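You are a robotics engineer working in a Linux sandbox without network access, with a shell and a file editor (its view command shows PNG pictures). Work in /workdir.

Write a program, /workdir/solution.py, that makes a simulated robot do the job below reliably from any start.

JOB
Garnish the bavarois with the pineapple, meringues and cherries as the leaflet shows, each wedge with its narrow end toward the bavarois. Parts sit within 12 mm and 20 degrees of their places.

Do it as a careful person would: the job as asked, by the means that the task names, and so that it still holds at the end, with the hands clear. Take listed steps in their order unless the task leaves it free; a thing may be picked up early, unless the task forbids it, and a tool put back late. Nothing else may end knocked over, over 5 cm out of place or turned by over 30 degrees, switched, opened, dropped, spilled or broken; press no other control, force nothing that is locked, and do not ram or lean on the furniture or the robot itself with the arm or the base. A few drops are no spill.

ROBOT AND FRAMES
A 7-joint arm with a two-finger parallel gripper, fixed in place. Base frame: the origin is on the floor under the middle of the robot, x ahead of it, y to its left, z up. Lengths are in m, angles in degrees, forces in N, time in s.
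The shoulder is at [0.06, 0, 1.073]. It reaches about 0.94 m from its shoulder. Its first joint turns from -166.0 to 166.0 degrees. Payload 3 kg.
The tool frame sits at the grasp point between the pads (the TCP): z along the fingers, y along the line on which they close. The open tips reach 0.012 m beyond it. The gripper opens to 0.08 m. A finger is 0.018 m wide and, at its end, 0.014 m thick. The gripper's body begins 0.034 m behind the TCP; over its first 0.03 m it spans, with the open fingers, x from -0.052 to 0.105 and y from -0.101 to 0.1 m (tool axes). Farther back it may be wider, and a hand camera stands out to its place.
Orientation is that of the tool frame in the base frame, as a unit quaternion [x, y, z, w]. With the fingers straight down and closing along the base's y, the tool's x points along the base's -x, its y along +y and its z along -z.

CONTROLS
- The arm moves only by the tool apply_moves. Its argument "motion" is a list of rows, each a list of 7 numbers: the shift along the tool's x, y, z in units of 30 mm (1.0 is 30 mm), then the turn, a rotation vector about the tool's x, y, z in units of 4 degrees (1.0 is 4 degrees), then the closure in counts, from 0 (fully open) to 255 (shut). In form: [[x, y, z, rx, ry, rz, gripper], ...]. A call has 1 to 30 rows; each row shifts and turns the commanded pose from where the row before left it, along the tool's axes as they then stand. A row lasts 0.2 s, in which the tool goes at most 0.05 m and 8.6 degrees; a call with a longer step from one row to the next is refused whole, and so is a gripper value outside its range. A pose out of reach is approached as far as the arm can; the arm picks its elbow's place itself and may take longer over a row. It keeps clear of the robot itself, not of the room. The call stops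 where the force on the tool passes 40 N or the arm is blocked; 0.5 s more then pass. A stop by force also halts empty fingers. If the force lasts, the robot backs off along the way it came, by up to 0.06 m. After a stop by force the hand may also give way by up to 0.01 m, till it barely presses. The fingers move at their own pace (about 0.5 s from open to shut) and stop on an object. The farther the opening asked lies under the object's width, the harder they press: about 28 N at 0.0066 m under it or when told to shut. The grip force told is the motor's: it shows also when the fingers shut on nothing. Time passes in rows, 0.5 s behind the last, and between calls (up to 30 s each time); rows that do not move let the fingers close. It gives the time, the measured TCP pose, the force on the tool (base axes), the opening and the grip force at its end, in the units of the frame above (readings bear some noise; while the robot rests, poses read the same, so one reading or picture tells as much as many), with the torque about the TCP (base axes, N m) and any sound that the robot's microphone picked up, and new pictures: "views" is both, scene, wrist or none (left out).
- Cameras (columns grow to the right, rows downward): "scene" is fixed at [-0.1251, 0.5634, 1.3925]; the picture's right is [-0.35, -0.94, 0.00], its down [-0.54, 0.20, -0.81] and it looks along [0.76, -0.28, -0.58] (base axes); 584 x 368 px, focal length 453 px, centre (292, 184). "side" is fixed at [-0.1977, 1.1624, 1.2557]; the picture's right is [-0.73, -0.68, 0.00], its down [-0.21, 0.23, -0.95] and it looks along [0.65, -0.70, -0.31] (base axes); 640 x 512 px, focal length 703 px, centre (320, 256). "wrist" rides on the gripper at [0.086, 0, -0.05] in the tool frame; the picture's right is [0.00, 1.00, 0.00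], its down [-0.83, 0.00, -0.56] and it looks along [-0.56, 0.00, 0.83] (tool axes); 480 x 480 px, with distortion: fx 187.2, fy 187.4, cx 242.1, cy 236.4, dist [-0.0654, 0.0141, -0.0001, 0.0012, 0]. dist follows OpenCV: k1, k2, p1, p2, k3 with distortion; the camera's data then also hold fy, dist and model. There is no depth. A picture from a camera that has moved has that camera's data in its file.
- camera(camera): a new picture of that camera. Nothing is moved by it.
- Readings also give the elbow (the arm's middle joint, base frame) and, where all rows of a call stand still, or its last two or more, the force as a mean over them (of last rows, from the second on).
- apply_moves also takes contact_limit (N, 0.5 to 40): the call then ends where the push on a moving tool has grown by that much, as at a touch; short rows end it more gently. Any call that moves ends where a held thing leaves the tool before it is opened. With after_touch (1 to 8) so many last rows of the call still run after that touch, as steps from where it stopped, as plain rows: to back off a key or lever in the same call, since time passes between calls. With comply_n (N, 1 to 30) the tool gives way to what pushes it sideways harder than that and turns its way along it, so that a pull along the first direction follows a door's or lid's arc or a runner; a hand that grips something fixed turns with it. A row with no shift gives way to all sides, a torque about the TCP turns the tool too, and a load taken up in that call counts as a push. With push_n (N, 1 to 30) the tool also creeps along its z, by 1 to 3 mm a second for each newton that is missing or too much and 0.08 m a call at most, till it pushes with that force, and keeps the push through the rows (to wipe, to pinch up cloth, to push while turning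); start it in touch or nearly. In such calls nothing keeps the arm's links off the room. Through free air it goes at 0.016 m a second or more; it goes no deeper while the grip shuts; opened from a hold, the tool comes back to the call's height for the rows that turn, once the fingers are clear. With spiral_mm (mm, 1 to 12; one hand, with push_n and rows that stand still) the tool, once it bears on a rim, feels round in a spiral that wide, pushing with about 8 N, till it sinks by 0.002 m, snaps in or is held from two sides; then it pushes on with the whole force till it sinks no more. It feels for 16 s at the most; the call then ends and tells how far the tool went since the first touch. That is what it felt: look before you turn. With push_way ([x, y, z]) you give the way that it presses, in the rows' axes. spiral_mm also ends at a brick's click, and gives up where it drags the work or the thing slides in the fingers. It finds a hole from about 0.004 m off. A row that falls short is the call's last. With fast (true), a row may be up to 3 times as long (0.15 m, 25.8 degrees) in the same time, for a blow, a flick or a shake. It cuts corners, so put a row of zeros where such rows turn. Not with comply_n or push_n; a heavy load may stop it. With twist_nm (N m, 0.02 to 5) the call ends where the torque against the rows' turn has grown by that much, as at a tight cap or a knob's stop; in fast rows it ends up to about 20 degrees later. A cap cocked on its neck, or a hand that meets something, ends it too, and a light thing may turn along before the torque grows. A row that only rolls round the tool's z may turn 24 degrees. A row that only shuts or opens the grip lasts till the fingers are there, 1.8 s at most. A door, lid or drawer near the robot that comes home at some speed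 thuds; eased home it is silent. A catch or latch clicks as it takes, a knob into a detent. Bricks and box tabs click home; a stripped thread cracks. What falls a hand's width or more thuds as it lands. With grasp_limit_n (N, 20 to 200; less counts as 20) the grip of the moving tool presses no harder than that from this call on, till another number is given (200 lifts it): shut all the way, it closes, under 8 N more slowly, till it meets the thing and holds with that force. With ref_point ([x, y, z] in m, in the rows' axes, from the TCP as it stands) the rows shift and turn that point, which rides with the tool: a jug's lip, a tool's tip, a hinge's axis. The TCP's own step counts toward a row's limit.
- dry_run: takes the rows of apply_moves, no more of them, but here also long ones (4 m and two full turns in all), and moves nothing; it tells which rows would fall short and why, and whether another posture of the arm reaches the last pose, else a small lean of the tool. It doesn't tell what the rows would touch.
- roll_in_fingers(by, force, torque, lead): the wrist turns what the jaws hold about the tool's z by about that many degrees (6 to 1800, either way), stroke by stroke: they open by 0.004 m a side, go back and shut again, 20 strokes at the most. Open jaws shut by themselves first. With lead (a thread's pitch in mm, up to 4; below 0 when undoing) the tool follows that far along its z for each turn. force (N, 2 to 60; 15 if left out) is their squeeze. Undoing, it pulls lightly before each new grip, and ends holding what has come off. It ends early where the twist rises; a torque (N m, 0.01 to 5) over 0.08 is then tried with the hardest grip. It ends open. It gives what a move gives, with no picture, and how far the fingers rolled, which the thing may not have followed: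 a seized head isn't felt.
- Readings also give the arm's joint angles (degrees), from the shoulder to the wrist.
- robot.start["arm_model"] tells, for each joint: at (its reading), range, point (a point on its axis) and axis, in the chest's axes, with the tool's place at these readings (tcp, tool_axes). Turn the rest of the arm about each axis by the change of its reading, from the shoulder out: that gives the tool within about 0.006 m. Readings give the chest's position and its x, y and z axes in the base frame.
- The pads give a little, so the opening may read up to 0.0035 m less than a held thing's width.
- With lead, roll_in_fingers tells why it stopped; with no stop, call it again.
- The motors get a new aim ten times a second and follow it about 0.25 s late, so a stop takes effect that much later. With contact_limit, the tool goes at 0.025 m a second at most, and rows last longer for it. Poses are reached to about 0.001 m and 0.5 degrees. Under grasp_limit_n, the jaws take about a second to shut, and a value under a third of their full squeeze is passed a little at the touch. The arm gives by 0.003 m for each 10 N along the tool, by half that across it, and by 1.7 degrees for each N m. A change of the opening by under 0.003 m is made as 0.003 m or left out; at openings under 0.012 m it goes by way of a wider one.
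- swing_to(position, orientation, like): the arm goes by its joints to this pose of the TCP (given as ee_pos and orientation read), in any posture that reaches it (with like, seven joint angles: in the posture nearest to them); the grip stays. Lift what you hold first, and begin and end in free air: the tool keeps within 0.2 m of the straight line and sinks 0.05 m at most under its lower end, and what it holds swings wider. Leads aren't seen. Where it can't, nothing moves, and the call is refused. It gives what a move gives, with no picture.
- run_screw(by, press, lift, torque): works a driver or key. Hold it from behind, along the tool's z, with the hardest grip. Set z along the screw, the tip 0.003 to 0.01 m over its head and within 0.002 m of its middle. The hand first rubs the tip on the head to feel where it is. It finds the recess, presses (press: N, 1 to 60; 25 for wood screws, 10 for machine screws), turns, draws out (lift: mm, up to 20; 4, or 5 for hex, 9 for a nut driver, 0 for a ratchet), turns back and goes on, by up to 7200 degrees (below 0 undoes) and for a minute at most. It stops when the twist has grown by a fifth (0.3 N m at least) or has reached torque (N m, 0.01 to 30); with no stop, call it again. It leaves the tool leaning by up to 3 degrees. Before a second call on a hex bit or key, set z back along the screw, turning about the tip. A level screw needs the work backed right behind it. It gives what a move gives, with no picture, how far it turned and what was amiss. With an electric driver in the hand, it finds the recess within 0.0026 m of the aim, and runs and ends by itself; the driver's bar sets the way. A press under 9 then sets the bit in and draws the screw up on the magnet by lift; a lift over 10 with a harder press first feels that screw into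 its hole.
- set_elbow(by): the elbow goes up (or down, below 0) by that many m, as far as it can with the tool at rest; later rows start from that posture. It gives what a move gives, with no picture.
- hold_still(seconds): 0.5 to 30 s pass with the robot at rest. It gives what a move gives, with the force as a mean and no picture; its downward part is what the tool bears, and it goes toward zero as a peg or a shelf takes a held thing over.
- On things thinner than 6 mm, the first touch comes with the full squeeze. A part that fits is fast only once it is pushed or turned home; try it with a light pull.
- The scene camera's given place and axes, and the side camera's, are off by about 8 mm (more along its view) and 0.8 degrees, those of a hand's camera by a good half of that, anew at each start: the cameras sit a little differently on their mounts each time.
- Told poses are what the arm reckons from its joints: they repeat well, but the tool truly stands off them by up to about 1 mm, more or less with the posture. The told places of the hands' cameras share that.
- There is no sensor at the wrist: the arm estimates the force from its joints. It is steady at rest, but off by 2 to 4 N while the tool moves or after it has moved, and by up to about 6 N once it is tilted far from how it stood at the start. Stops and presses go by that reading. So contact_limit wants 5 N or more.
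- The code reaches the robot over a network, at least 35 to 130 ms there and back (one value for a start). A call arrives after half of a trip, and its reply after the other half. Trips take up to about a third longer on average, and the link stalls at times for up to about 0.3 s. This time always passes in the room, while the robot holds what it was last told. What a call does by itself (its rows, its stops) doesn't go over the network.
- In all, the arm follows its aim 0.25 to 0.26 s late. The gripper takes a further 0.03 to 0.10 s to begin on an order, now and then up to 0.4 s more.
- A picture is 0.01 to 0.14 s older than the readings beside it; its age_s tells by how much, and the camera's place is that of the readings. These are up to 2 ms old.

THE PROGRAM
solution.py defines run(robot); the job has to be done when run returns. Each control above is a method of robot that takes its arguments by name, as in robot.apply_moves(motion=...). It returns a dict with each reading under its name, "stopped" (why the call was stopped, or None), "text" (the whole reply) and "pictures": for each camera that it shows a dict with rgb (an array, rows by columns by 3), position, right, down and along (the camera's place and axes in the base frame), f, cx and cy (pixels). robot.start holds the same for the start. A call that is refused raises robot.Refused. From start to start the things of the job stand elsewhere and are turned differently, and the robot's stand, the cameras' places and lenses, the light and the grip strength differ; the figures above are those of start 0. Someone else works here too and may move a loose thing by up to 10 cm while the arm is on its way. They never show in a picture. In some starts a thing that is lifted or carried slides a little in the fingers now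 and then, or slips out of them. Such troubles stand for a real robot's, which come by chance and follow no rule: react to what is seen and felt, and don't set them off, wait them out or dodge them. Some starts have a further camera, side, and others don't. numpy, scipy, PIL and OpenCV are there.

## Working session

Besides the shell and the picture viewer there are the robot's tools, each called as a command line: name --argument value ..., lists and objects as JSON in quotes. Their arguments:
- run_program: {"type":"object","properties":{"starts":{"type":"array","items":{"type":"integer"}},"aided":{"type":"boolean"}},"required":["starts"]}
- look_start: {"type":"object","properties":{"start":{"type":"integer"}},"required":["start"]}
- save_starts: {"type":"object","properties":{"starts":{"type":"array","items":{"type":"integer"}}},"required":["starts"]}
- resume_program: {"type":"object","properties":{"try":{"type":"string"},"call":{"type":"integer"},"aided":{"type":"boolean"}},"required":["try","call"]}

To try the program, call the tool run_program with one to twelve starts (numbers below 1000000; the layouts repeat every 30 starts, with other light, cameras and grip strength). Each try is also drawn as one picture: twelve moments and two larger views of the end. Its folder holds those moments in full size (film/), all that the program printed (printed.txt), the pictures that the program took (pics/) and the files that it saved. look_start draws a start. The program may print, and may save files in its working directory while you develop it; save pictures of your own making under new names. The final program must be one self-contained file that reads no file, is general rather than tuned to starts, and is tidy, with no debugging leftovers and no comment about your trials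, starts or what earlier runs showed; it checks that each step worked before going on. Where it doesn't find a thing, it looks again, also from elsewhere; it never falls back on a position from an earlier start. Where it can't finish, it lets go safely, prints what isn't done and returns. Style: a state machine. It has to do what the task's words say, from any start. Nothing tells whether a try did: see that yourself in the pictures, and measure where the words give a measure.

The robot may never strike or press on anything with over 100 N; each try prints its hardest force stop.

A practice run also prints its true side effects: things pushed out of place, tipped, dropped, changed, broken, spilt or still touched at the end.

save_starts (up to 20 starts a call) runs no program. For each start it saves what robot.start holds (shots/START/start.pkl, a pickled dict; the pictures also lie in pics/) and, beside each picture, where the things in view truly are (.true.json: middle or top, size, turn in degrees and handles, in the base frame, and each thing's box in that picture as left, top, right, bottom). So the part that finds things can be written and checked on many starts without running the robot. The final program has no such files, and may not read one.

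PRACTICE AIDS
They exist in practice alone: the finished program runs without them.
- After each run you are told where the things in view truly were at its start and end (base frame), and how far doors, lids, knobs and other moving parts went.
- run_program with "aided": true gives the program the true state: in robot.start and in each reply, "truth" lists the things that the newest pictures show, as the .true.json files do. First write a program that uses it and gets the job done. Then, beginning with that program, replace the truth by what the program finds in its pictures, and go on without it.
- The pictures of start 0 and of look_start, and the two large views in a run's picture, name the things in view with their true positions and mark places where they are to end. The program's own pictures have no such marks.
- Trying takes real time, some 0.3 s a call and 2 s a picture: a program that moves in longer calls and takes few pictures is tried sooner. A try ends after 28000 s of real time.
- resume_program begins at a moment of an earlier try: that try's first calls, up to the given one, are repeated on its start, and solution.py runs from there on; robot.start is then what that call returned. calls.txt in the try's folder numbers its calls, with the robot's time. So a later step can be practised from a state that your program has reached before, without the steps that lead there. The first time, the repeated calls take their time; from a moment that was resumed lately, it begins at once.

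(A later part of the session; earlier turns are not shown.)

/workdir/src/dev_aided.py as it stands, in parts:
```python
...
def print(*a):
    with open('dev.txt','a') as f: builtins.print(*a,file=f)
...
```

```bash
cd /workdir; for s in 22 4; do echo == $s; awk '/^meringue/{f=1} /^ring/{f=0} f' runs/008_start$s/dev.txt | cut -c1-170 | head -42; done
```

```text
== 22
meringue [0.608 0.578 0.744] -> [0.246 0.637 0.748] cost 0.67 lean 20 h 16.4 turn 172 59 t 102.8
    close rel [ 0.7 -0.3  3.1] yaw -38.0 tilt 0 open 0.0224 15.9 F [-0.7, -1.5, 2.0] stopped in row 2: the held thing left the tool; the commanded pose is now the measure
    lift rel [-9.8 -0.4 32. ] yaw -38.0 tilt 0 open 0.0259 0.1 F [0.0, 0.9, 0.0]  []
    carry rel [ 164.3 -200.1   94.3] yaw 46.2 tilt 0 open 0.0259 0.0 F [0.3, 0.6, -1.6]  []
meringue [0.608 0.578 0.744] -> [0.246 0.637 0.748] cost 0.67 lean 20 h 16.4 turn 172 59 t 126.9
    close rel [ 0.6 -0.4  3.7] yaw -38.0 tilt 0 open 0.0259 0.1 F [-0.6, -0.3, 1.4]  []
    lift rel [-9.5 -0.5 32.1] yaw -38.0 tilt 0 open 0.0259 0.0 F [0.4, -1.1, -1.1]  []
    carry rel [ 164.8 -199.7   94.6] yaw 46.2 tilt 0 open 0.0259 0.1 F [0.0, 0.1, -1.6]  []
meringue [0.608 0.578 0.744] -> [0.246 0.637 0.748] cost 0.67 lean 20 h 16.4 turn 172 59 t 148.1
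    close rel [ 0.8 -0.7  4.2] yaw -38.0 tilt 0 open 0.0256 0.0 F [0.0, -1.4, 0.7]  []
    lift rel [-9.4 -1.2 31.8] yaw -38.0 tilt 0 open 0.0256 0.1 F [-0.4, 1.3, 0.4]  []
    carry rel [ 165.1 -199.8   92.4] yaw 46.2 tilt 0 open 0.0256 0.0 F [1.2, -1.1, -0.9]  []
meringue [0.608 0.578 0.744] -> [0.246 0.637 0.748] cost 0.67 lean 20 h 16.4 turn 172 59 t 169.4
    close rel [ 1.1 -1.1  4.1] yaw -38.0 tilt 0 open 0.0259 0.1 F [0.4, 0.0, -0.6]  []
    lift rel [-9.2 -1.3 32. ] yaw -38.0 tilt 0 open 0.0259 0.0 F [-0.4, 0.2, -0.3]  []
  ! carry [-0.2 -1.8  0.1] 0.2 [48.9, 56.4, 38.0, 85.1, -52.2, 69.8, -28.6] [1.5, -1.2, -0.8] None []
    carry rel [ 163.6 -200.2   94.8] yaw 46.1 tilt 0 open 0.0259 0.0 F [1.5, -1.2, -0.8]  []
meringue [0.608 0.578 0.744] -> [0.246 0.637 0.748] cost 0.67 lean 20 h 16.4 turn 172 59 t 189.9
    close rel [ 0.6 -0.1  2.5] yaw -38.0 tilt 0 open 0.0256 0.0 F [-1.0, 0.5, 1.6]  []
    lift rel [-9.6 -0.4 30.7] yaw -38.0 tilt 0 open 0.0256 0.0 F [0.1, -0.5, 0.1]  []
    carry rel [ 165.1 -199.7   93.6] yaw 46.2 tilt 0 open 0.0256 0.1 F [2.2, -0.6, 0.1]  []
meringue [0.518 0.579 0.744] -> [0.246 0.637 0.748] cost 0.62 lean 20 h 16.4 turn 82 59 t 212.0
    close rel [0.7 0.1 1.9] yaw 44.8 tilt 0 open 0.0272 3.0 F [1.1, 0.6, 1.2]  []
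    lift rel [1.1 0.5 2.1] yaw 44.8 tilt 0 open 0.0272 3.3 F [-1.0, -0.6, -0.2]  []
    carry rel [ 1.  -0.   2.7] yaw 45.2 tilt 0 open 0.0272 3.3 F [1.2, 0.5, -0.5]  []
    put rel [0.5 0.4 1.9] yaw 45.2 tilt 0 open 0.0272 3.2 F [1.2, 0.1, 2.3]  []
    placed err [ 0.3 -0.3] [0.748, 0.775] yaw -136.0 tilt 0
meringue [0.608 0.578 0.744] -> [0.384 0.637 0.748] cost 0.74 lean 15 h 17.9 turn 172 -14 t 232.3
  ! hover [ 0.9 -0.  -1.3] 0.3 [17.2, 70.0, 46.8, 68.4, -60.3, 49.1, -146.4] [-0.5, 1.5, 0.7] None []
    close rel [-0.3  0.7  5.2] yaw -38.0 tilt 0 open 0.0262 0.1 F [-0.1, -1.6, 1.1]  []
    lift rel [-7.8  0.8 34.1] yaw -38.0 tilt 0 open 0.0262 0.1 F [0.5, 0.1, 1.0]  []
    carry rel [-96.  -98.1  10. ] yaw 132.0 tilt 0 open 0.0262 0.1 F [0.4, -1.9, 0.5]  []
  ! up [-0.6  1.4  1.2] 0.2 [41.9, 55.9, 35.7, 60.8, -23.9, 85.1, 25.1] [1.8, -0.7, 1.0] None []
meringue [0.608 0.578 0.744] -> [0.384 0.637 0.748] cost 0.74 lean 15 h 17.9 turn 172 -14 t 253.2
    close rel [-0.2 -0.1  4.1] yaw -38.0 tilt 0 open 0.0259 0.0 F [-0.6, -1.8, 1.3]  []
    lift rel [-7.9  0.2 33.2] yaw -38.0 tilt 0 open 0.0259 0.1 F [-0.5, 0.7, 0.9]  []
    carry rel [-97.  -97.2   8.7] yaw 132.0 tilt 0 open 0.0259 0.0 F [0.9, -1.8, 1.3]  []
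meringue [0.608 0.578 0.744] -> [0.384 0.637 0.748] cost 0.74 lean 15 h 17.9 turn 172 -14 t 278.4
    close rel [ 0.2 -0.2  4. ] yaw -38.0 tilt 0 open 0.0262 0.1 F [1.0, 0.1, 1.6]  []
    lift rel [-7.4  0.2 33.4] yaw -38.0 tilt 0 open 0.0262 0.1 F [0.9, -1.1, -1.5]  []
    carry rel [-97.1 -97.2   9.9] yaw 132.0 tilt 0 open 0.0262 0.1 F [1.6, -2.7, 1.0]  []
meringue [0.608 0.578 0.744] -> [0.384 0.637 0.748] cost 0.74 lean 15 h 17.9 turn 172 -14 t 303.5
== 4
meringue [0.569 0.546 0.744] -> [0.246 0.449 0.748] cost 0.61 lean 15 h 17.9 turn 89 157 t 113.3
  ! hover [ 0.2 -0.2 -1.7] 0.4 [22.4, 66.3, 45.0, 68.7, -61.0, 69.4, -61.0] [0.7, 0.1, 0.5] None []
    close rel [-0.6  0.4  3.9] yaw 51.0 tilt 1 open 0.0266 6.8 F [-0.2, -0.1, 0.5]  []
    lift rel [-0.4 -0.4  4.3] yaw 51.0 tilt 1 open 0.0266 7.6 F [-0.2, -1.0, -1.1]  []
    carry rel [ 0.1 -0.5  4.6] yaw 51.0 tilt 1 open 0.0266 6.9 F [0.0, 2.0, 0.0]  []
    put rel [ 0.5 -0.7  4.6] yaw 51.0 tilt 1 open 0.0266 7.5 F [-0.1, 0.4, 0.1]  []
    placed err [-0.7 -0.7] [0.748, 0.775] yaw -129.0 tilt 0
meringue [0.658 0.559 0.744] -> [0.384 0.587 0.748] cost 0.59 lean 20 h 16.4 turn 180 -14 t 136.3
  moved [0.607, 0.589, 0.757]
meringue [0.607 0.589 0.744] -> [0.384 0.587 0.748] cost 0.49 lean 20 h 16.4 turn 142 -14 t 143.5
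    close rel [ 1.  -0.5  3.6] yaw -8.6 tilt 0 open 0.0266 4.3 F [0.1, -0.4, 0.1]  []
    lift rel [ 0.1 -0.4  3.8] yaw -8.6 tilt 0 open 0.0266 4.1 F [-1.0, 0.1, -0.3]  []
    carry rel [1.9 0.5 3.9] yaw -8.1 tilt 1 open 0.0266 4.8 F [-0.2, 1.9, -1.4]  []
    put rel [1.1 0.9 4.2] yaw -8.1 tilt 1 open 0.0266 4.0 F [0.7, 1.8, -1.2]  []
    placed err [-2.3 -0.3] [0.748, 0.775] yaw 173.0 tilt 0
meringue [0.56  0.607 0.744] -> [0.246 0.587 0.748] cost 0.75 lean 20 h 16.4 turn -104 59 t 164.9
    close rel [ 0.9 -1.   3.6] yaw -116.5 tilt 3 open 0.0266 4.7 F [-0.6, 0.4, -0.8]  []
    lift rel [ 1.1 -0.2  3.5] yaw -116.5 tilt 3 open 0.0266 4.6 F [-0.1, 1.2, -0.5]  []
    carry rel [-0.4  0.8  3.4] yaw -116.5 tilt 3 open 0.0266 4.9 F [-1.1, -0.7, 0.1]  []
  ! put [-0.3 -1.5 -0.3] 0.4 [35.1, 60.3, 50.3, 96.0, -65.3, 71.8, -19.7] [-0.8, 0.7, 0.4] None []
    put rel [-0.8  0.9  3. ] yaw -116.5 tilt 3 open 0.0266 5.0 F [-0.8, 0.7, 0.4]  []
    placed err [-1.7 -1.3] [0.748, 0.775] yaw 61.0 tilt 0
meringue [0.649 0.62  0.744] -> [0.384 0.449 0.748] cost 0.99 lean 30 h 18.9 turn 187 -97 t 187.3
    close rel [-1.4 -0.8  5.5] yaw -45.0 tilt 0 open 0.0196 16.1 F [0.5, 0.1, 1.0] stopped in row 2: the held thing left the tool; the commanded pose is now the measured 
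    lift rel [-16.7  -0.9  33. ] yaw -45.0 tilt 0 open 0.0263 0.0 F [-0.1, 0.0, 0.2]  []
    carry rel [69.8 98.9 76.4] yaw 81.4 tilt 0 open 0.0263 0.0 F [-1.0, 1.2, -0.3]  []
meringue [0.648 0.621 0.744] -> [0.384 0.449 0.748] cost 1.04 lean 30 h 18.9 turn 187 -97 t 210.5
  ! hover [-0.5  1.6  0.2] 0.3 [15.7, 84.9, 60.3, 56.2, -77.2, 40.0, -162.3] [1.0, -0.4, 0.1] None []
    close rel [-1.4 -0.1  5.9] yaw -45.1 tilt 0 open 0.026 0.2 F [0.6, -0.5, 0.8]  []
    lift rel [-16.6   0.2  32.2] yaw -45.1 tilt 0 open 0.026 0.1 F [1.3, 0.0, -1.3]  []
  ! carry [ 0.7 -0.3 -1.3] 0.1 [-4.8, 47.9, 49.8, 125.0, -11.7, 26.5, 89.7] [-0.5, 1.5, 0.4] None []
    carry rel [ 75.2 -96.2  77.4] yaw -40.8 tilt 0 open 0.026 0.1 F [-0.5, 1.5, 0.4]  []
  ! up [-0.9 -1.1 -0.5] 0.0 [-19.4, 35.6, 68.0, 127.4, -4.4, 38.9, 91.3] [-0.7, -0.9, 0.4] None []
meringue [0.648 0.621 0.744] -> [0.384 0.449 0.748] cost 1.04 lean 30 h 18.9 turn 187 -97 t 241.2
  ! hover [0.6 0.3 1.4] 0.2 [15.4, 84.7, 60.3, 56.5, -77.9, 39.8, -161.9] [-0.7, 1.4, -0.6] None []
    close rel [-1.3  0.5  5.9] yaw -45.1 tilt 0 open 0.0258 0.1 F [-0.5, -0.3, -0.6]  []
    lift rel [-16.2   0.9  32.4] yaw -45.1 tilt 0 open 0.0258 0.1 F [-0.7, 0.1, -1.6]  []
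    carry rel [ 72.6 -96.4  77.8] yaw -40.6 tilt 0 open 0.0258 0.1 F [-0.9, -0.1, 0.5]  []
meringue [0.648 0.621 0.744] -> [0.384 0.449 0.748] cost 1.04 lean 30 h 18.9 turn 187 -97 t 272.0
    close rel [-1.2  0.7  5.8] yaw -45.1 tilt 0 open 0.0246 0.1 F [-1.1, -0.8, -1.3]  []
    lift rel [-16.1   0.9  31.6] yaw -45.1 tilt 0 open 0.0246 0.0 F [-0.9, 0.9, -1.5]  []
    carry rel [ 72.5 -96.9  78. ] yaw -40.6 tilt 0 open 0.0246 0.0 F [-0.1, 0.7, -1.7]  []
```

```bash
cd /workdir; cat runs/007_start25/printed.txt | cut -c1-200 | head -50; ls runs/007_start25 runs/008_start22
```

```text
go [ 0.49  -0.501  0.87 ] err [-0.7 -0.5 -0.1] 0.11 q [-37.8, 34.3, -12.9, 101.5, 10.1, 45.4, -55.6] F [-0.4, -1.1, 0.2] open 0.0421 0.1 stop None t 2.8
   W hover [0.49, -0.501, 0.757] [0.028, 0.027, 0.027] -88.0 0 open 0.0421 force 0.1
go [ 0.49  -0.501  0.8  ] err [-0.1  0.5  0.6] 0.11 q [-38.9, 41.6, -11.2, 100.6, 11.8, 38.9, -56.6] F [-1.1, 0.4, 1.9] open 0.0421 0.0 stop None t 4.0
   W hover [0.49, -0.501, 0.757] [0.028, 0.027, 0.027] -88.0 0 open 0.0421 force 0.0
go [ 0.49  -0.501  0.8  ] err [-0.3 -0.5  0.2] 0.11 q [-39.0, 41.8, -11.2, 100.4, 11.8, 38.9, -56.6] F [-0.5, 0.7, 1.9] open 0.0421 0.0 stop None t 4.8
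go [ 0.49  -0.501  0.758] err [ 0.9  0.5 -0.4] 0.11 q [-39.8, 46.8, -10.1, 98.7, 12.6, 35.5, -57.0] F [-1.3, -0.3, 1.5] open 0.0421 0.1 stop None t 6.4
   W down [0.49, -0.501, 0.757] [0.028, 0.027, 0.027] -88.0 0 open 0.0421 force 0.1
   W ask 30.75 open 0.0311 force 0.0
   W ask 27.29 open 0.0276 force 2.0
   W ask 27.29 open 0.0276 force 2.0
   W closed [0.49, -0.5, 0.758] [0.028, 0.027, 0.027] -88.0 0 open 0.0276 force 2.0
go [ 0.49  -0.501  0.778] err [0.6 0.2 0. ] 0.26 q [-39.3, 44.3, -10.6, 99.7, 12.0, 37.0, -56.6] F [-1.5, -1.0, 0.2] open 0.0276 1.7 stop None t 11.1
   W lifted [0.49, -0.501, 0.778] [0.028, 0.027, 0.027] -88.0 0 open 0.0276 force 1.7
go [ 0.44  -0.501  0.778] err [-0.2  0.4  0.1] 0.38 q [-42.5, 40.1, -10.3, 107.9, 12.7, 33.0, -61.3] F [-0.6, -0.6, 1.1] open 0.0276 2.0 stop None t 12.1
go [ 0.49  -0.501  0.778] err [ 0.  -0.8 -0.1] 0.47 q [-39.5, 44.5, -10.5, 99.3, 11.6, 37.6, -56.2] F [-1.3, -0.1, 0.6] open 0.0276 2.5 stop None t 13.5
   W shaken [0.489, -0.501, 0.778] [0.028, 0.027, 0.027] -88.0 1 open 0.0276 force 2.5
go [ 0.49  -0.501  0.759] err [-0.4  0.1  0.2] 0.36 q [-40.3, 46.5, -9.6, 99.0, 12.4, 35.4, -57.0] F [-0.3, 0.7, 1.1] open 0.0276 2.2 stop None t 14.9
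   W down [0.489, -0.501, 0.759] [0.028, 0.027, 0.027] -88.0 0 open 0.0276 force 2.2
   W ask 42.04 open 0.0414 force 0.2
go [ 0.49  -0.501  0.87 ] err [ 0.4 -0.2 -0.7] 0.38 q [-38.4, 34.3, -12.1, 101.4, 9.2, 45.4, -54.9] F [-0.9, 0.1, 1.1] open 0.0414 0.0 stop None t 17.3
   W left [0.489, -0.502, 0.757] [0.028, 0.027, 0.027] -88.0 0 open 0.0414 force 0.0
go [ 0.552 -0.499  0.87 ] err [0.7 0.4 0.4] 0.56 q [-36.6, 40.6, -10.7, 90.0, 9.3, 50.3, -51.1] F [-2.0, -0.4, 1.6] open 0.0414 0.1 stop None t 18.5
   W hover [0.552, -0.499, 0.757] [0.028, 0.027, 0.027] -88.0 0 open 0.0414 force 0.1
go [ 0.552 -0.499  0.8  ] err [-0.7 -0.2 -0.3] 0.28 q [-37.1, 47.7, -9.9, 89.0, 10.2, 44.2, -51.0] F [-0.5, -0.1, 0.7] open 0.0414 0.1 stop None t 19.7
   W hover [0.552, -0.499, 0.757] [0.028, 0.027, 0.027] -88.0 0 open 0.0414 force 0.1
go [ 0.552 -0.499  0.8  ] err [ 0.5 -0.4 -0.2] 0.28 q [-37.4, 47.8, -9.5, 88.7, 10.4, 44.5, -51.3] F [-1.5, -0.5, 0.7] open 0.0414 0.0 stop None t 20.5
go [ 0.552 -0.499  0.758] err [0.1 0.5 0.9] 0.32 q [-37.7, 52.4, -9.0, 87.3, 10.7, 41.0, -51.2] F [-1.6, -0.8, 0.7] open 0.0414 0.0 stop None t 22.1
   W down [0.552, -0.499, 0.757] [0.028, 0.027, 0.027] -88.0 0 open 0.0414 force 0.0
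   W ask 29.80 open 0.0294 force 0.0
   W ask 26.35 open 0.0274 force 2.0
   W ask 26.35 open 0.0274 force 3.1
   W closed [0.552, -0.499, 0.758] [0.028, 0.027, 0.027] -88.0 0 open 0.0274 force 3.1
go [ 0.552 -0.499  0.778] err [-0.3  0.1 -0.1] 0.53 q [-37.6, 50.1, -9.2, 88.4, 10.3, 42.2, -51.6] F [-0.9, -1.0, 1.2] open 0.0274 3.3 stop None t 26.7
   W lifted [0.551, -0.499, 0.777] [0.028, 0.027, 0.027] -88.0 0 open 0.0274 force 3.3
go [ 0.502 -0.499  0.778] err [ 0.8 -0.5 -0.6] 0.2 q [-39.8, 45.2, -9.3, 97.8, 10.8, 38.0, -54.9] F [0.5, 0.1, 2.2] open 0.0274 3.5 stop None t 27.8
go [ 0.552 -0.499  0.778] err [-1.   0.4  0.8] 0.28 q [-37.8, 50.0, -9.1, 88.3, 10.2, 42.7, -51.0] F [-1.5, -0.8, 0.4] open 0.0274 3.0 stop None t 29.2
   W shaken [0.551, -0.498, 0.778] [0.028, 0.027, 0.027] -88.0 0 open 0.0274 force 3.0
go [ 0.552 -0.499  0.759] err [ 0.2  0.4 -0.4] 0.43 q [-38.0, 52.3, -8.6, 87.5, 10.5, 40.7, -51.1] F [-0.4, -0.6, 2.0] open 0.0274 3.2 stop None t 30.6
   W down [0.552, -0.498, 0.758] [0.028, 0.027, 0.027] -88.0 0 open 0.0274 force 3.2
   W ask 42.04 open 0.0423 force 0.1
go [ 0.552 -0.499  0.87 ] err [-0.3 -1.4 -0.2] 0.11 q [-37.2, 40.7, -10.1, 89.9, 8.6, 50.2, -50.3] F [-1.4, -0.4, 0.7] open 0.0423 0.1 stop None t 33.0
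   W left [0.552, -0.499, 0.757] [0.028, 0.027, 0.027] -88.0 0 open 0.0423 force 0.1
go [ 0.492 -0.591  0.87 ] err [ 0.5  0.6 -0.7] 0.28 q [-45.8, 46.5, -10.6, 79.6, 9.5, 55.0, -58.8] F [-0.5, -1.2, 0.9] open 0.0423 0.0 stop None t 34.5
   W hover [0.492, -0.591, 0.757] [0.028, 0.027, 0.027] -88.0 0 open 0.0423 force 0.0
go [ 0.492 -0.591  0.8  ] err [ 0.9 -0.2  0.6] 0.2 q [-46.6, 53.3, -9.6, 78.3, 10.3, 49.2, -59.2] F [-0.8, 0.8, 2.5] open 0.0423 0.1 stop None t 35.7
   W hover [0.482, -0.618, 0.757] [0.028, 0.027, 0.027] -88.0 0 open 0.0423 force 0.1
go [ 0.482 -0.618  0.8  ] err [-0.5  0.1  0.2] 0.2 q [-49.0, 56.5, -9.6, 72.3, 10.3, 52.0, -60.7] F [-1.7, -0.3, 1.8] open 0.0423 0.0 stop None t 36.7
go [ 0.482 -0.618  0.758] err [ 0.2 -1.9  5.9] 0.71 q [-49.1, 60.8, -9.4, 70.2, 10.2, 49.2, -60.3] F [-2.8, 2.7, 11.9] open 0.0421 0.2 stop None t 38.3
   W down [0.482, -0.619, 0.757] [0.028, 0.027, 0.027] -88.0 0 open 0.0421 force 0.2
   W ask 28.86 open 0.0292 force 0.5
runs/007_start25:
calls.txt
film
film.png
log.pkl
pics
printed.txt
solution.py

runs/008_start22:
calls.txt
dev.txt
film
film.png
log.pkl
pics
printed.txt
solution.py
```

```bash
cd /workdir; for s in 20 15; do echo == $s; awk '/^meringue/{f=1} /^ring/{f=0} f' runs/008_start$s/dev.txt | grep -E "^meringue|close" | cut -c1-170 | head -16; done
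cat > /tmp/a.py <<'E'
import pickle
for s in (22,4,20,15):
    L=pickle.load(open(f'/workdir/runs/008_start{s}/log.pkl','rb'))
    for i,(t,r) in enumerate(L):
        if r.get('stopped'):
            print(s,i,t,L[i-1][1]['clock'],L[i-1][1]['opening']); print(r['text'][:900]); break
E
python3 /tmp/a.py; sed -n 60,64p runs/008_start22/calls.txt | cut -c1-300
```

```text
== 20
meringue [0.693 0.559 0.744] -> [0.296 0.637 0.748] cost 0.62 lean 25 h 16.7 turn 180 67 t 107.0
    close rel [ 1.1 -0.9  4.3] yaw -43.4 tilt 1 open 0.026 6.6 F [0.2, -0.5, 1.6]  []
meringue [0.603 0.563 0.744] -> [0.434 0.637 0.748] cost 0.85 lean 12 h 17.6 turn 172 -14 t 131.2
    close rel [ 0.1 -0.2  5.1] yaw -40.5 tilt 0 open 0.026 5.1 F [0.7, 0.0, 2.1]  []
meringue [0.606 0.625 0.744] -> [0.296 0.499 0.748] cost 0.86 lean -20 h 18.4 turn 15 -22 t 153.3
    close rel [ 0.  -0.1  6.8] yaw 96.1 tilt 0 open 0.026 0.0 F [1.3, 1.7, 2.0] stopped in row 2: the held thing left the tool; the commanded pose is now the measured one
meringue [0.606 0.626 0.744] -> [0.296 0.499 0.748] cost 0.87 lean -20 h 18.4 turn 15 -22 t 168.6
    close rel [ 0.3 -0.2  6.8] yaw 96.1 tilt 0 open 0.027 0.1 F [0.6, 1.9, 2.9]  []
meringue [0.606 0.626 0.744] -> [0.296 0.499 0.748] cost 0.87 lean -20 h 18.4 turn 15 -22 t 186.8
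    close rel [ 1.  -0.4  7.1] yaw 95.9 tilt 0 open 0.0272 0.1 F [0.9, -0.5, 1.4]  []
meringue [0.606 0.626 0.744] -> [0.296 0.499 0.748] cost 0.87 lean -20 h 18.4 turn 15 -22 t 204.8
    close rel [-0.   0.3  5.9] yaw 96.1 tilt 0 open 0.025 0.1 F [0.9, 0.4, 2.6]  []
meringue [0.606 0.626 0.744] -> [0.296 0.499 0.748] cost 0.87 lean -20 h 18.4 turn 15 -22 t 223.6
    close rel [0.5 0.9 5.2] yaw 96.1 tilt 0 open 0.0255 0.0 F [0.8, 1.3, 1.8]  []
meringue [0.606 0.626 0.744] -> [0.296 0.499 0.748] cost 0.87 lean -20 h 18.4 turn 15 -22 t 241.8
    close rel [0.3 0.4 5.2] yaw 96.1 tilt 0 open 0.027 0.0 F [-0.7, -0.1, 1.1]  []
== 15
meringue [0.873 0.119 0.744] -> [0.624 0.418 0.748] cost 0.49 lean 20 h 16.4 turn 172 52 t 104.1
    close rel [0.6 1.2 2.8] yaw -39.8 tilt 0 open 0.0265 2.9 F [-0.2, -0.7, 0.4]  []
meringue [0.804 0.176 0.744] -> [0.526 0.32  0.748] cost 0.56 lean 20 h 16.4 turn 172 142 t 128.3
    close rel [-0.   0.4  4.4] yaw -44.8 tilt 1 open 0.0226 2.1 F [0.2, -1.8, -1.0] stopped in row 2: the held thing left the tool; the commanded pose is now the measured
meringue [0.804 0.175 0.744] -> [0.526 0.32  0.748] cost 0.56 lean 20 h 16.4 turn 172 142 t 146.4
    close rel [ 0.4 -0.9  4.7] yaw -44.8 tilt 0 open 0.0268 0.1 F [0.0, -0.8, 0.5]  []
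meringue [0.804 0.175 0.744] -> [0.526 0.32  0.748] cost 0.56 lean 20 h 16.4 turn 172 142 t 165.1
    close rel [-0.   0.1  3.9] yaw -44.7 tilt 0 open 0.0268 0.0 F [-0.2, -2.3, 0.5]  []
meringue [0.804 0.175 0.744] -> [0.526 0.32  0.748] cost 0.56 lean 20 h 16.4 turn 172 142 t 183.8
    close rel [-0.1  0.7  3.8] yaw -44.7 tilt 0 open 0.0268 0.0 F [-0.3, -1.2, 0.8]  []
meringue [0.804 0.175 0.744] -> [0.526 0.32  0.748] cost 0.56 lean 20 h 16.4 turn 172 142 t 202.4
    close rel [-0.3  0.7  3.7] yaw -44.7 tilt 0 open 0.0252 0.1 F [-0.6, -0.9, 0.1]  []
meringue [0.804 0.175 0.744] -> [0.526 0.32  0.748] cost 0.56 lean 20 h 16.4 turn 172 142 t 221.4
    close rel [-0.5  0.7  3.8] yaw -44.7 tilt 0 open 0.0268 0.0 F [-0.2, -1.1, 1.5]  []
meringue [0.804 0.175 0.744] -> [0.526 0.32  0.748] cost 0.56 lean 20 h 16.4 turn 172 142 t 240.5
    close rel [-0.1  0.2  4.1] yaw -44.7 tilt 0 open 0.0268 0.0 F [-0.2, -0.9, 0.1]  []
22 43 close 116.4 0.0422
clock: 118.2
ee_pos: [0.6068, 0.5767, 0.7607]
orientation: [0.928, 0.329, 0.163, -0.057]
ft_force: [-0.7, -1.5, 2.0]
mean force: [-0.72, -1.5, 1.96]
torque: [0.26, 0.1, -0.18]
opening: 0.0224
grasp_force: 15.9
joint angles: [17.9, 73.4, 42.7, 69.5, -66.9, 39.4, -140.7]
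elbow: [0.3471, 0.152, 1.105]
joints allow a turn about the tool's z of: [310.0, -70.0]
chest position: [-0.0001, -0.0, 1.0732]
chest axes: [[1.0, 0.0, 0.0], [0.0, 1.0, 0.0], [0.0, 0.0, 1.0]]
stopped in row 2: the held thing left the tool; the commanded pose is now the measured one
4 70 close 194.5 0.0417
clock: 196.1
ee_pos: [0.6477, 0.6193, 0.7635]
orientation: [0.861, 0.439, 0.231, -0.118]
ft_force: [0.5, 0.1, 1.0]
mean force: [0.59, 0.12, 1.03]
torque: [-0.07, -0.1, -0.08]
opening: 0.0196
grasp_force: 16.1
joint angles: [19.5, 88.9, 55.4, 50.3, -73.7, 35.6, -164.6]
elbow: [0.336, 0.1698, 1.0321]
joints allow a turn about the tool's z of: [290.0, -40.0]
chest position: [-0.0001, -0.0, 1.0731]
chest axes: [[1.0, 0.0, 0.0], [0.0, 1.0, 0.0], [0.0, 0.0, 1.0]]
stopped in row 2: the held thing left the tool; the commanded pose is now the measured one
20 60 close 158.9 0.042
clock: 160.4
ee_pos: [0.6049, 0.624, 0.7634]
orientation: [-0.521, 0.836, 0.09, 0.148]
ft_force: [1.3, 1.7, 2.0]
mean force: [1.23, 1.57, 1.77]
torque: [-0.32, 0.01, -0.05]
opening: 0.026
grasp_force: 0.0
joint angles: [30.6, 75.0, 30.2, 56.8, -34.4, 36.2, -3.8]
elbow: [0.317, 0.2012, 1.0861]
joints allow a turn about the tool's z of: [140.0, -210.0]
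chest position: [0.0001, -0.0002, 1.073]
chest axes: [[1.0, 0.0, 0.0], [0.0, 1.0, 0.0], [0.0, 0.0, 1.0]]
stopped in row 2: the held thing left the tool; the commanded pose is now the measured one
15 51 close 136.9 0.0416
clock: 138.5
ee_pos: [0.8025, 0.1753, 0.7611]
orientation: [0.983, 0.051, 0.174, -0.006]
ft_force: [0.2, -1.8, -1.0]
mean force: [-0.04, -1.59, -1.06]
torque: [0.1, -0.06, 0.3]
opening: 0.0226
grasp_force: 2.1
joint angles: [-7.4, 61.0, 24.4, 82.1, -49.7, 26.4, -141.9]
elbow: [0.375, -0.006, 1.161]
joints allow a turn about the tool's z of: [320.0, -70.0]
chest position: [-0.0, -0.0001, 1.073]
chest axes: [[1.0, 0.0, 0.0], [0.0, 1.0, 0.0], [0.0, 0.0, 1.0]]
stopped in row 2: the held thing left the tool; the commanded pose is now the measured one
60 148.3 s camera
61 157.9 s apply_moves
62 159.5 s apply_moves
63 160.9 s apply_moves
64 162.3 s apply_moves
```

```bash
cd /workdir; grep -n " 11[0-9]\.[0-9] s" runs/008_start22/calls.txt; head -3 runs/008_start22/calls.txt
cat > solution.py <<'E'
import numpy as np
def run(robot):
    def g(mm,n=1,**kw):
        c=int(round(255*(1-mm/80)))
        r=robot.apply_moves(motion=[[0,0,0,0,0,0,c]]*n,**kw)
        return '%.1f/%.1f%s'%(r['opening']*1000,r['grasp_force'],'S' if r['stopped'] else ''),r
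    g(42,grasp_limit_n=200)
    print('two-step, no limit')
    for i in range(14):
        a,_=g(30.5); b,r=g(26.0); h=robot.hold_still(seconds=0.5); c,_=g(42)
        print(a,b,'%.1f/%.1f'%(h['opening']*1000,h['grasp_force']),c,end=' | ')
    print('\none-step, no limit')
    for i in range(12):
        b,r=g(26.0); c,_=g(42)
        print(b,end=' | ')
    print('\none-step, limit')
    for i in range(12):
        b,r=g(25.7,2,grasp_limit_n=20); c,_=g(42)
        print(b,end=' | ')
E
```

```text
43:43 114.8 s apply_moves
44:44 116.4 s apply_moves
45:45 118.2 s apply_moves
46:46 119.6 s apply_moves
1 3.4 s apply_moves
2 8.0 s apply_moves
3 11.6 s apply_moves
```

resume_program --try "008_start22" --call 44

```text
start 22: the program ran to its end; ended at 222 s after 105 calls; force stops 0; side effects: garnish meringue2 broken; picture: runs/009_start22/film.png
truly, at the start (base frame, m): pineapple ring middle [0.011, 0.645, 0.751], turned 5.0 degrees; pineapple wedge middle [0.069, 0.499, 0.752], turned 25.0 degrees; meringue middle [0.608, 0.64, 0.757], turned 0.0 degrees; cocktail cherry middle [0.608, 0.521, 0.753], turned 0.0 degrees; pineapple wedge middle [-0.02, 0.491, 0.752], turned 105.0 degrees; meringue middle [0.518, 0.641, 0.757], turned 0.0 degrees; cocktail cherry middle [0.518, 0.522, 0.753], turned 0.0 degrees; pineapple wedge middle [0.063, 0.571, 0.752], turned -150.0 degrees; meringue middle [0.608, 0.578, 0.757], turned 0.0 degrees; cocktail cherry middle [0.607, 0.468, 0.753], turned 0.0 degrees; pineapple wedge middle [-0.027, 0.563, 0.752], turned -55.0 degrees; meringue middle [0.518, 0.579, 0.757], turned 0.0 degrees; cocktail cherry middle [0.517, 0.469, 0.753], turned 0.0 degrees; bavarois middle [0.315, 0.568, 0.779],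 turned 0.0 degrees; baking tray middle [0.563, 0.556, 0.746], turned 0.0 degrees
truly, at the end (base frame, m): pineapple ring middle [0.011, 0.645, 0.751], turned 5.0 degrees; pineapple wedge middle [0.217, 0.568, 0.756], turned -180.0 degrees; meringue middle [0.608, 0.64, 0.757], turned 0.0 degrees; cocktail cherry middle [0.608, 0.521, 0.753], turned 0.0 degrees; pineapple wedge middle [0.413, 0.568, 0.756], turned 0.0 degrees; meringue middle [0.518, 0.641, 0.757], turned 0.0 degrees; cocktail cherry middle [0.518, 0.522, 0.753], turned 0.0 degrees; pineapple wedge middle [0.315, 0.665, 0.756], turned 89.0 degrees; meringue middle [0.608, 0.578, 0.757], turned 1.0 degrees; cocktail cherry middle [0.607, 0.468, 0.753], turned 0.0 degrees; pineapple wedge middle [0.315, 0.47, 0.756], turned -90.0 degrees; meringue middle [0.518, 0.579, 0.757], turned 0.0 degrees; cocktail cherry middle [0.517, 0.469, 0.753], turned 0.0 degrees; baking tray middle [0.563, 0.556, 0.746], turned 0.0 degrees; white pizza box right back ear middle [0.508, 0.561, 0.556], turned to 0.0 degrees (shut 90.0, open 0.0); bavarois middle [0.315, 0.568, 0.779], turned 0.0 degrees
truly, parts that move: white pizza box right back ear turns from 90 (shut) to 0 (open) degrees: 0 at the start, 0 to 0 on the way, 0 at the end; white pizza box right front ear turns from 90 (shut) to 0 (open) degrees: -0 at the start, -0 to -0 on the way, -0 at the end; white pizza box right side turns from 90 (shut) to 0 (open) degrees: 0 at the start, 0 to 0 on the way, 0 at the end
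two-step, no limit
30.1/0.1 23.0/16.4 25.9/0.2 41.9/0.1 | 30.1/0.1 25.9/0.0 25.9/0.1 41.9/0.0 | 30.1/0.0 25.9/0.0 25.9/0.0 41.9/0.0 | 30.1/0.1 25.9/0.0 25.9/0.1 41.9/0.0 | 30.1/0.0 25.9/0.1 25.9/0.1 41.9/0.1 | 30.1/0.0 25.9/0.1 25.9/0.1 41.9/0.0 | 30.1/0.2 25.9/0.1 25.9/0.1 41.9/0.0 | 30.1/0.0 25.9/0.0 25.9/0.1 41.9/0.2 | 30.1/0.0 25.9/0.0 25.9/0.0 41.9/0.0 | 30.1/0.1 25.9/0.1 25.9/0.1 41.9/0.0 | 30.1/0.0 25.9/0.0 25.9/0.1 41.9/0.2 | 30.1/0.0 25.9/0.0 25.9/0.1 41.9/0.1 | 30.1/0.0 25.9/0.0 25.9/0.1 41.9/0.1 | 30.1/0.0 25.9/0.0 25.9/0.0 41.9/0.1 | 
one-step, no limit
25.9/0.1 | 25.9/0.1 | 25.9/0.2 | 25.9/0.1 | 25.9/0.0 | 25.9/0.1 | 25.9/0.1 | 25.9/0.1 | 25.9/0.0 | 25.9/0.1 | 25.9/0.1 | 25.9/0.1 | 
one-step, limit
25.9/0.1 | 25.9/0.2 | 25.9/0.2 | 25.9/0.0 | 25.9/0.1 | 25.9/0.1 | 25.9/0.0 | 25.6/0.1 | 25.6/0.1 | 25.6/0.0 | 25.6/0.0 | 25.6/0.0 |
```

```bash
cd /workdir; cat > solution.py <<'E'
import numpy as np
def run(robot):
    def g(c,n=1,**kw):
        r=robot.apply_moves(motion=[[0,0,0,0,0,0,c]]*n,**kw)
        return '%.1f/%.1f%s'%(r['opening']*1000,r['grasp_force'],'S' if r['stopped'] else ''),r
    for c in range(161,176):
        g(c-12,grasp_limit_n=200); b,r=g(c); h=robot.hold_still(seconds=1.5)
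        print('ask %.2f'%(80*(1-c/255)),b,'%.1f/%.1f'%(h['opening']*1000,h['grasp_force']))
        if r['grasp_force']>12: break
E
```

```text
(no output)
```

resume_program --try "008_start22" --call 44

```text
start 22: the program ran to its end; ended at 163 s after 33 calls; force stops 0; side effects: garnish meringue2 broken; picture: runs/010_start22/film.png
truly, at the start (base frame, m): pineapple ring middle [0.011, 0.645, 0.751], turned 5.0 degrees; pineapple wedge middle [0.069, 0.499, 0.752], turned 25.0 degrees; meringue middle [0.608, 0.64, 0.757], turned 0.0 degrees; cocktail cherry middle [0.608, 0.521, 0.753], turned 0.0 degrees; pineapple wedge middle [-0.02, 0.491, 0.752], turned 105.0 degrees; meringue middle [0.518, 0.641, 0.757], turned 0.0 degrees; cocktail cherry middle [0.518, 0.522, 0.753], turned 0.0 degrees; pineapple wedge middle [0.063, 0.571, 0.752], turned -150.0 degrees; meringue middle [0.608, 0.578, 0.757], turned 0.0 degrees; cocktail cherry middle [0.607, 0.468, 0.753], turned 0.0 degrees; pineapple wedge middle [-0.027, 0.563, 0.752], turned -55.0 degrees; meringue middle [0.518, 0.579, 0.757], turned 0.0 degrees; cocktail cherry middle [0.517, 0.469, 0.753], turned 0.0 degrees; bavarois middle [0.315, 0.568, 0.779], turned 0.0 degrees; baking tray middle [0.563, 0.556, 0.746], turned 0.0 degrees
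truly, at the end (base frame, m): pineapple ring middle [0.011, 0.645, 0.751], turned 5.0 degrees; pineapple wedge middle [0.217, 0.568, 0.756], turned -180.0 degrees; meringue middle [0.608, 0.64, 0.757], turned 0.0 degrees; cocktail cherry middle [0.608, 0.521, 0.753], turned 0.0 degrees; pineapple wedge middle [0.413, 0.568, 0.756], turned 0.0 degrees; meringue middle [0.518, 0.641, 0.757], turned 0.0 degrees; cocktail cherry middle [0.518, 0.522, 0.753], turned 0.0 degrees; pineapple wedge middle [0.315, 0.665, 0.756], turned 89.0 degrees; meringue middle [0.608, 0.578, 0.757], turned 0.0 degrees; cocktail cherry middle [0.607, 0.468, 0.753], turned 0.0 degrees; pineapple wedge middle [0.315, 0.47, 0.756], turned -90.0 degrees; meringue middle [0.518, 0.579, 0.757], turned 0.0 degrees; cocktail cherry middle [0.517, 0.469, 0.753], turned 0.0 degrees; baking tray middle [0.563, 0.556, 0.746], turned 0.0 degrees; white pizza box right back ear middle [0.508, 0.561, 0.556], turned to 0.0 degrees (shut 90.0, open 0.0); bavarois middle [0.315, 0.568, 0.779], turned 0.0 degrees
truly, parts that move: white pizza box right back ear turns from 90 (shut) to 0 (open) degrees: 0 at the start, 0 to 0 on the way, 0 at the end
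ask 29.49 29.1/0.1 29.1/0.0
ask 29.18 29.1/0.1 29.1/0.1
ask 28.86 29.1/0.1 29.1/0.0
ask 28.55 28.2/0.0 28.2/0.0
ask 28.24 28.2/0.1 28.2/0.0
ask 27.92 28.2/0.0 28.2/0.0
ask 27.61 27.2/0.1 27.2/0.1
ask 27.29 27.2/0.1 27.2/0.1
ask 26.98 27.2/0.2 27.2/0.1
ask 26.67 26.6/1.2 26.6/1.4
ask 26.35 25.0/20.5 26.2/0.2
```

```bash
cd /workdir; sed -n 48,200p runs/007_start25/printed.txt | grep -E "^   W" | cut -c1-130; cat runs/007_start25/solution.py | tail -40; grep -h '"name": "meringue"' -A12 shots/22/pics/000_scene.true.json | tr -d ' \n' | cut -c1-900
```

```text
   W down [0.482, -0.619, 0.757] [0.028, 0.027, 0.027] -88.0 0 open 0.0421 force 0.2
   W ask 28.86 open 0.0292 force 0.5
   W ask 25.41 open 0.0267 force 5.4
   W ask 25.41 open 0.0267 force 5.4
   W closed [0.482, -0.621, 0.757] [0.028, 0.027, 0.027] -88.0 0 open 0.0267 force 5.4
   W lifted [0.482, -0.615, 0.765] [0.028, 0.027, 0.027] -88.0 1 open 0.0267 force 5.6
   W shaken [0.482, -0.618, 0.771] [0.028, 0.027, 0.027] -88.0 1 open 0.0267 force 5.1
   W down [0.482, -0.619, 0.757] [0.028, 0.027, 0.027] -88.0 0 open 0.0265 force 5.3
   W ask 42.04 open 0.0416 force 0.0
   W left [0.482, -0.622, 0.757] [0.028, 0.027, 0.027] -88.0 0 open 0.0416 force 0.1
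   W hover [0.555, -0.586, 0.757] [0.028, 0.027, 0.027] -88.0 0 open 0.0416 force 0.0
   W hover [0.555, -0.586, 0.757] [0.028, 0.027, 0.027] -88.0 0 open 0.0416 force 0.0
   W down [0.555, -0.586, 0.757] [0.028, 0.027, 0.027] -88.0 0 open 0.0416 force 0.0
   W ask 27.92 open 0.0278 force 1.1
   W ask 24.47 open 0.0262 force 8.1
   W ask 24.47 open 0.0262 force 8.5
   W closed [0.555, -0.585, 0.758] [0.028, 0.027, 0.027] -88.0 0 open 0.0262 force 8.5
   W lifted [0.555, -0.586, 0.779] [0.028, 0.027, 0.027] -88.0 0 open 0.0262 force 8.6
   W shaken [0.556, -0.586, 0.778] [0.028, 0.027, 0.027] -88.0 0 open 0.0262 force 8.2
   W down [0.556, -0.586, 0.759] [0.028, 0.027, 0.027] -88.0 0 open 0.0262 force 8.4
   W ask 42.04 open 0.0421 force 0.0
   W left [0.557, -0.586, 0.757] [0.028, 0.027, 0.027] -88.0 0 open 0.0421 force 0.0
            part,rows=rows[:30],rows[30:]
            if views and not rows: kw['views']=views
            s.last=s.r.apply_moves(motion=part,**kw)
        e=Rot.from_matrix(s.R.T@R).magnitude()
        print('go',np.round(p,4),'err',np.round((s.p-p)*1000,1),round(np.degrees(e),2),'q',s.last['joint angles'],'F',s.last['ft_force'],'open',s.last['opening'],s.last['grasp_force'],'stop',s.last['stopped'],'t',s.last['clock'])
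        s.log.append(s.last)
        return s.last
    def cam(s,c):
        r=s.r.camera(camera=c); s.log.append(r); return r
    def save(s,name='log.pkl'):
        pickle.dump([s.r.start]+s.log,open(name,'wb'))
def run(robot):
    a=Arm(robot)
    C=np.array([0.468,-0.265,0])
    def setw(w,n=2):
        a.grip=int(round(255*(1-w/80))); a.last=robot.apply_moves(motion=[[0,0,0,0,0,0,a.grip]]*n)
        print('   W ask %.2f'%(80*(1-a.grip/255)),'open',a.last['opening'],'force',a.last['grasp_force'])
    def st(tag):
        t=min([t for t in a.last['truth'] if t['name']=='meringue'],key=lambda t:np.linalg.norm(t['centre']-a.p))
        print('   W',tag,t['centre'],t['size'],t['yaw'],t['tilt'],'open',a.last['opening'],'force',a.last['grasp_force'])
        return t
    R=tool_R(180)
    a.grip=121
    for p,w in (((0.49,-0.501),27.3),((0.552,-0.499),26.3),((0.492,-0.591),25.4),((0.554,-0.589),24.5)):
        a.go([*p,0.87],R,'wrist',still=1); t=st('hover'); p=t['centre'][:2]
        a.go([*p,0.80],R,'wrist',still=1); t=st('hover'); p=t['centre'][:2]
        a.go([*p,0.80],R); a.go([*p,0.758],R,step=0.015,still=2); st('down')
        setw(w+3.5); setw(w); setw(w); st('closed')
        a.go([*p,0.778],R,step=0.01,still=2); st('lifted')
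        a.go([p[0]-0.05,p[1],0.778],R,'wrist'); a.go([*p,0.778],R,still=2); st('shaken')
        a.go([*p,0.759],R,step=0.01,still=2); st('down')
        setw(42); a.go([*p,0.87],R); st('left')
    a.grip=255
    for x,y in ((0.098,0),(0.09,0.05),(0.085,0.08),(0.08,0.12),(0.09,-0.05),(0.085,-0.08),(0.08,-0.12),(0.104,0),(0.108,0)):
        p=C+[-x,y,0]
        a.go(p+[0,0,0.86],R); a.go(p+[0,0,0.789],R,still=2)
        r=a.go(p+[0,0,0.769],R,step=0.001,contact_limit=5)
        print('   TOUCH',x,y,(a.p-C).round(4),bool(r['stopped']),r['ft_force'],r['torque'])
        a.go(p+[0,0,0.86],R)
    a.save()
{"time_s":0.0,"things":[{"name":"pineapplering","centre":[0.011,0.645,0.751],"size":[0.054,0.051,0.015],"yaw":5.0,"tilt":0,"foot_top_z":[0.744,0.759],"box":[204,179,227,192]},{"name":"pineapplewedge","centre":[0.069,0.499,0.752],"size":[0.026,0.027,0.016],"yaw":25.0,"tilt":0,"foot_top_z":[0.744,0.76],"box":[179,204,195,216]},{"name":"meringue","centre":[0.608,0.64,0.757],"size":[0.028,0.027,0.027],"yaw":0.0,"tilt":0,"foot_top_z":[0.744,0.771],"box":[457,244,474,262]},{"name":"cocktailcherry","centre":[0.608,0.521,0.753],"size":[0.02,0.02,0.018],"yaw":0.0,"tilt":0,"foot_top_z":[0.744,0.761],"box":[433,276,447,290]},{"name":"pineapplewedge","centre":[-0.02,0.491,0.752],"size":[0.026,0.027,0.016],"yaw":105.0,"tilt":0,"foot_top_z":[0.744,0.76],"box":[149,196,164,207]},{"name":"meringue","centre":[0.518,0.641,0.757],"size":[0.028,0.027,0.027],"yaw":0.0,"tilt":0,"foot_top_z":[0.744,0.771],"box
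```

```bash
cd /workdir; cat > solution.py <<'E'
import numpy as np
def run(robot):
    def g(mm,n=1,rows=None,**kw):
        c=int(round(255*(1-mm/80)))
        r=robot.apply_moves(motion=rows or [[0,0,0,0,0,0,c]]*n,**kw)
        return '%.2fs %.1f/%.1f%s'%(r['clock'],r['opening']*1000,r['grasp_force'],'S' if r['stopped'] else ''),r
    print(g(30,grasp_limit_n=200)[0])
    for ask in (24.3,24.3,24.9,25.5,26.1):
        c=int(round(255*(1-ask/80)))
        print(ask,g(ask)[0],end=' ')
        for i in range(3):
            h=robot.hold_still(seconds=0.5); print('%.1f/%.1f'%(h['opening']*1000,h['grasp_force']),end=' ')
        print(g(30)[0])
E
```

```text
(no output)
```

resume_program --try "008_start22" --call 44

```text
start 22: the program ran to its end; ended at 144 s after 26 calls; force stops 0; side effects: garnish meringue2 broken; picture: runs/011_start22/film.png
truly, at the start (base frame, m): pineapple ring middle [0.011, 0.645, 0.751], turned 5.0 degrees; pineapple wedge middle [0.069, 0.499, 0.752], turned 25.0 degrees; meringue middle [0.608, 0.64, 0.757], turned 0.0 degrees; cocktail cherry middle [0.608, 0.521, 0.753], turned 0.0 degrees; pineapple wedge middle [-0.02, 0.491, 0.752], turned 105.0 degrees; meringue middle [0.518, 0.641, 0.757], turned 0.0 degrees; cocktail cherry middle [0.518, 0.522, 0.753], turned 0.0 degrees; pineapple wedge middle [0.063, 0.571, 0.752], turned -150.0 degrees; meringue middle [0.608, 0.578, 0.757], turned 0.0 degrees; cocktail cherry middle [0.607, 0.468, 0.753], turned 0.0 degrees; pineapple wedge middle [-0.027, 0.563, 0.752], turned -55.0 degrees; meringue middle [0.518, 0.579, 0.757], turned 0.0 degrees; cocktail cherry middle [0.517, 0.469, 0.753], turned 0.0 degrees; bavarois middle [0.315, 0.568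, 0.779], turned 0.0 degrees; baking tray middle [0.563, 0.556, 0.746], turned 0.0 degrees
truly, at the end (base frame, m): pineapple ring middle [0.011, 0.645, 0.751], turned 5.0 degrees; pineapple wedge middle [0.217, 0.568, 0.756], turned -180.0 degrees; meringue middle [0.608, 0.64, 0.757], turned 0.0 degrees; cocktail cherry middle [0.608, 0.521, 0.753], turned 0.0 degrees; pineapple wedge middle [0.413, 0.568, 0.756], turned 0.0 degrees; meringue middle [0.518, 0.641, 0.757], turned 0.0 degrees; cocktail cherry middle [0.518, 0.522, 0.753], turned 0.0 degrees; pineapple wedge middle [0.315, 0.665, 0.756], turned 89.0 degrees; meringue middle [0.608, 0.578, 0.757], turned 1.0 degrees; cocktail cherry middle [0.607, 0.468, 0.753], turned 0.0 degrees; pineapple wedge middle [0.315, 0.47, 0.756], turned -90.0 degrees; meringue middle [0.518, 0.579, 0.757], turned 0.0 degrees; cocktail cherry middle [0.517, 0.469, 0.753], turned 0.0 degrees; baking tray middle [0.563, 0.556, 0.746], turned 0.0 degrees; white pizza box right back ear middle [0.508, 0.561, 0.556], turned to 0.0 degrees (shut 90.0, open 0.0); bavarois middle [0.315, 0.568, 0.779], turned 0.0 degrees
truly, parts that move: white pizza box right back ear turns from 90 (shut) to 0 (open) degrees: 0 at the start, 0 to 0 on the way, 0 at the end
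117.80s 30.1/0.0
24.3 118.70s 26.2/4.6 26.2/4.8 26.2/4.2 26.2/5.3 123.30s 30.1/0.1
24.3 124.20s 26.2/4.9 26.2/5.2 26.2/5.0 26.2/4.8 128.80s 30.1/0.0
24.9 129.70s 25.9/6.0 25.9/6.2 25.9/5.6 25.9/6.0 133.90s 30.1/0.1
25.5 134.90s 26.2/3.2 26.2/3.4 26.2/3.1 26.2/3.1 139.00s 30.4/0.1
26.1 139.70s 24.3/19.7 25.9/0.1 25.9/0.1 25.9/0.0 143.90s 30.1/0.2
```

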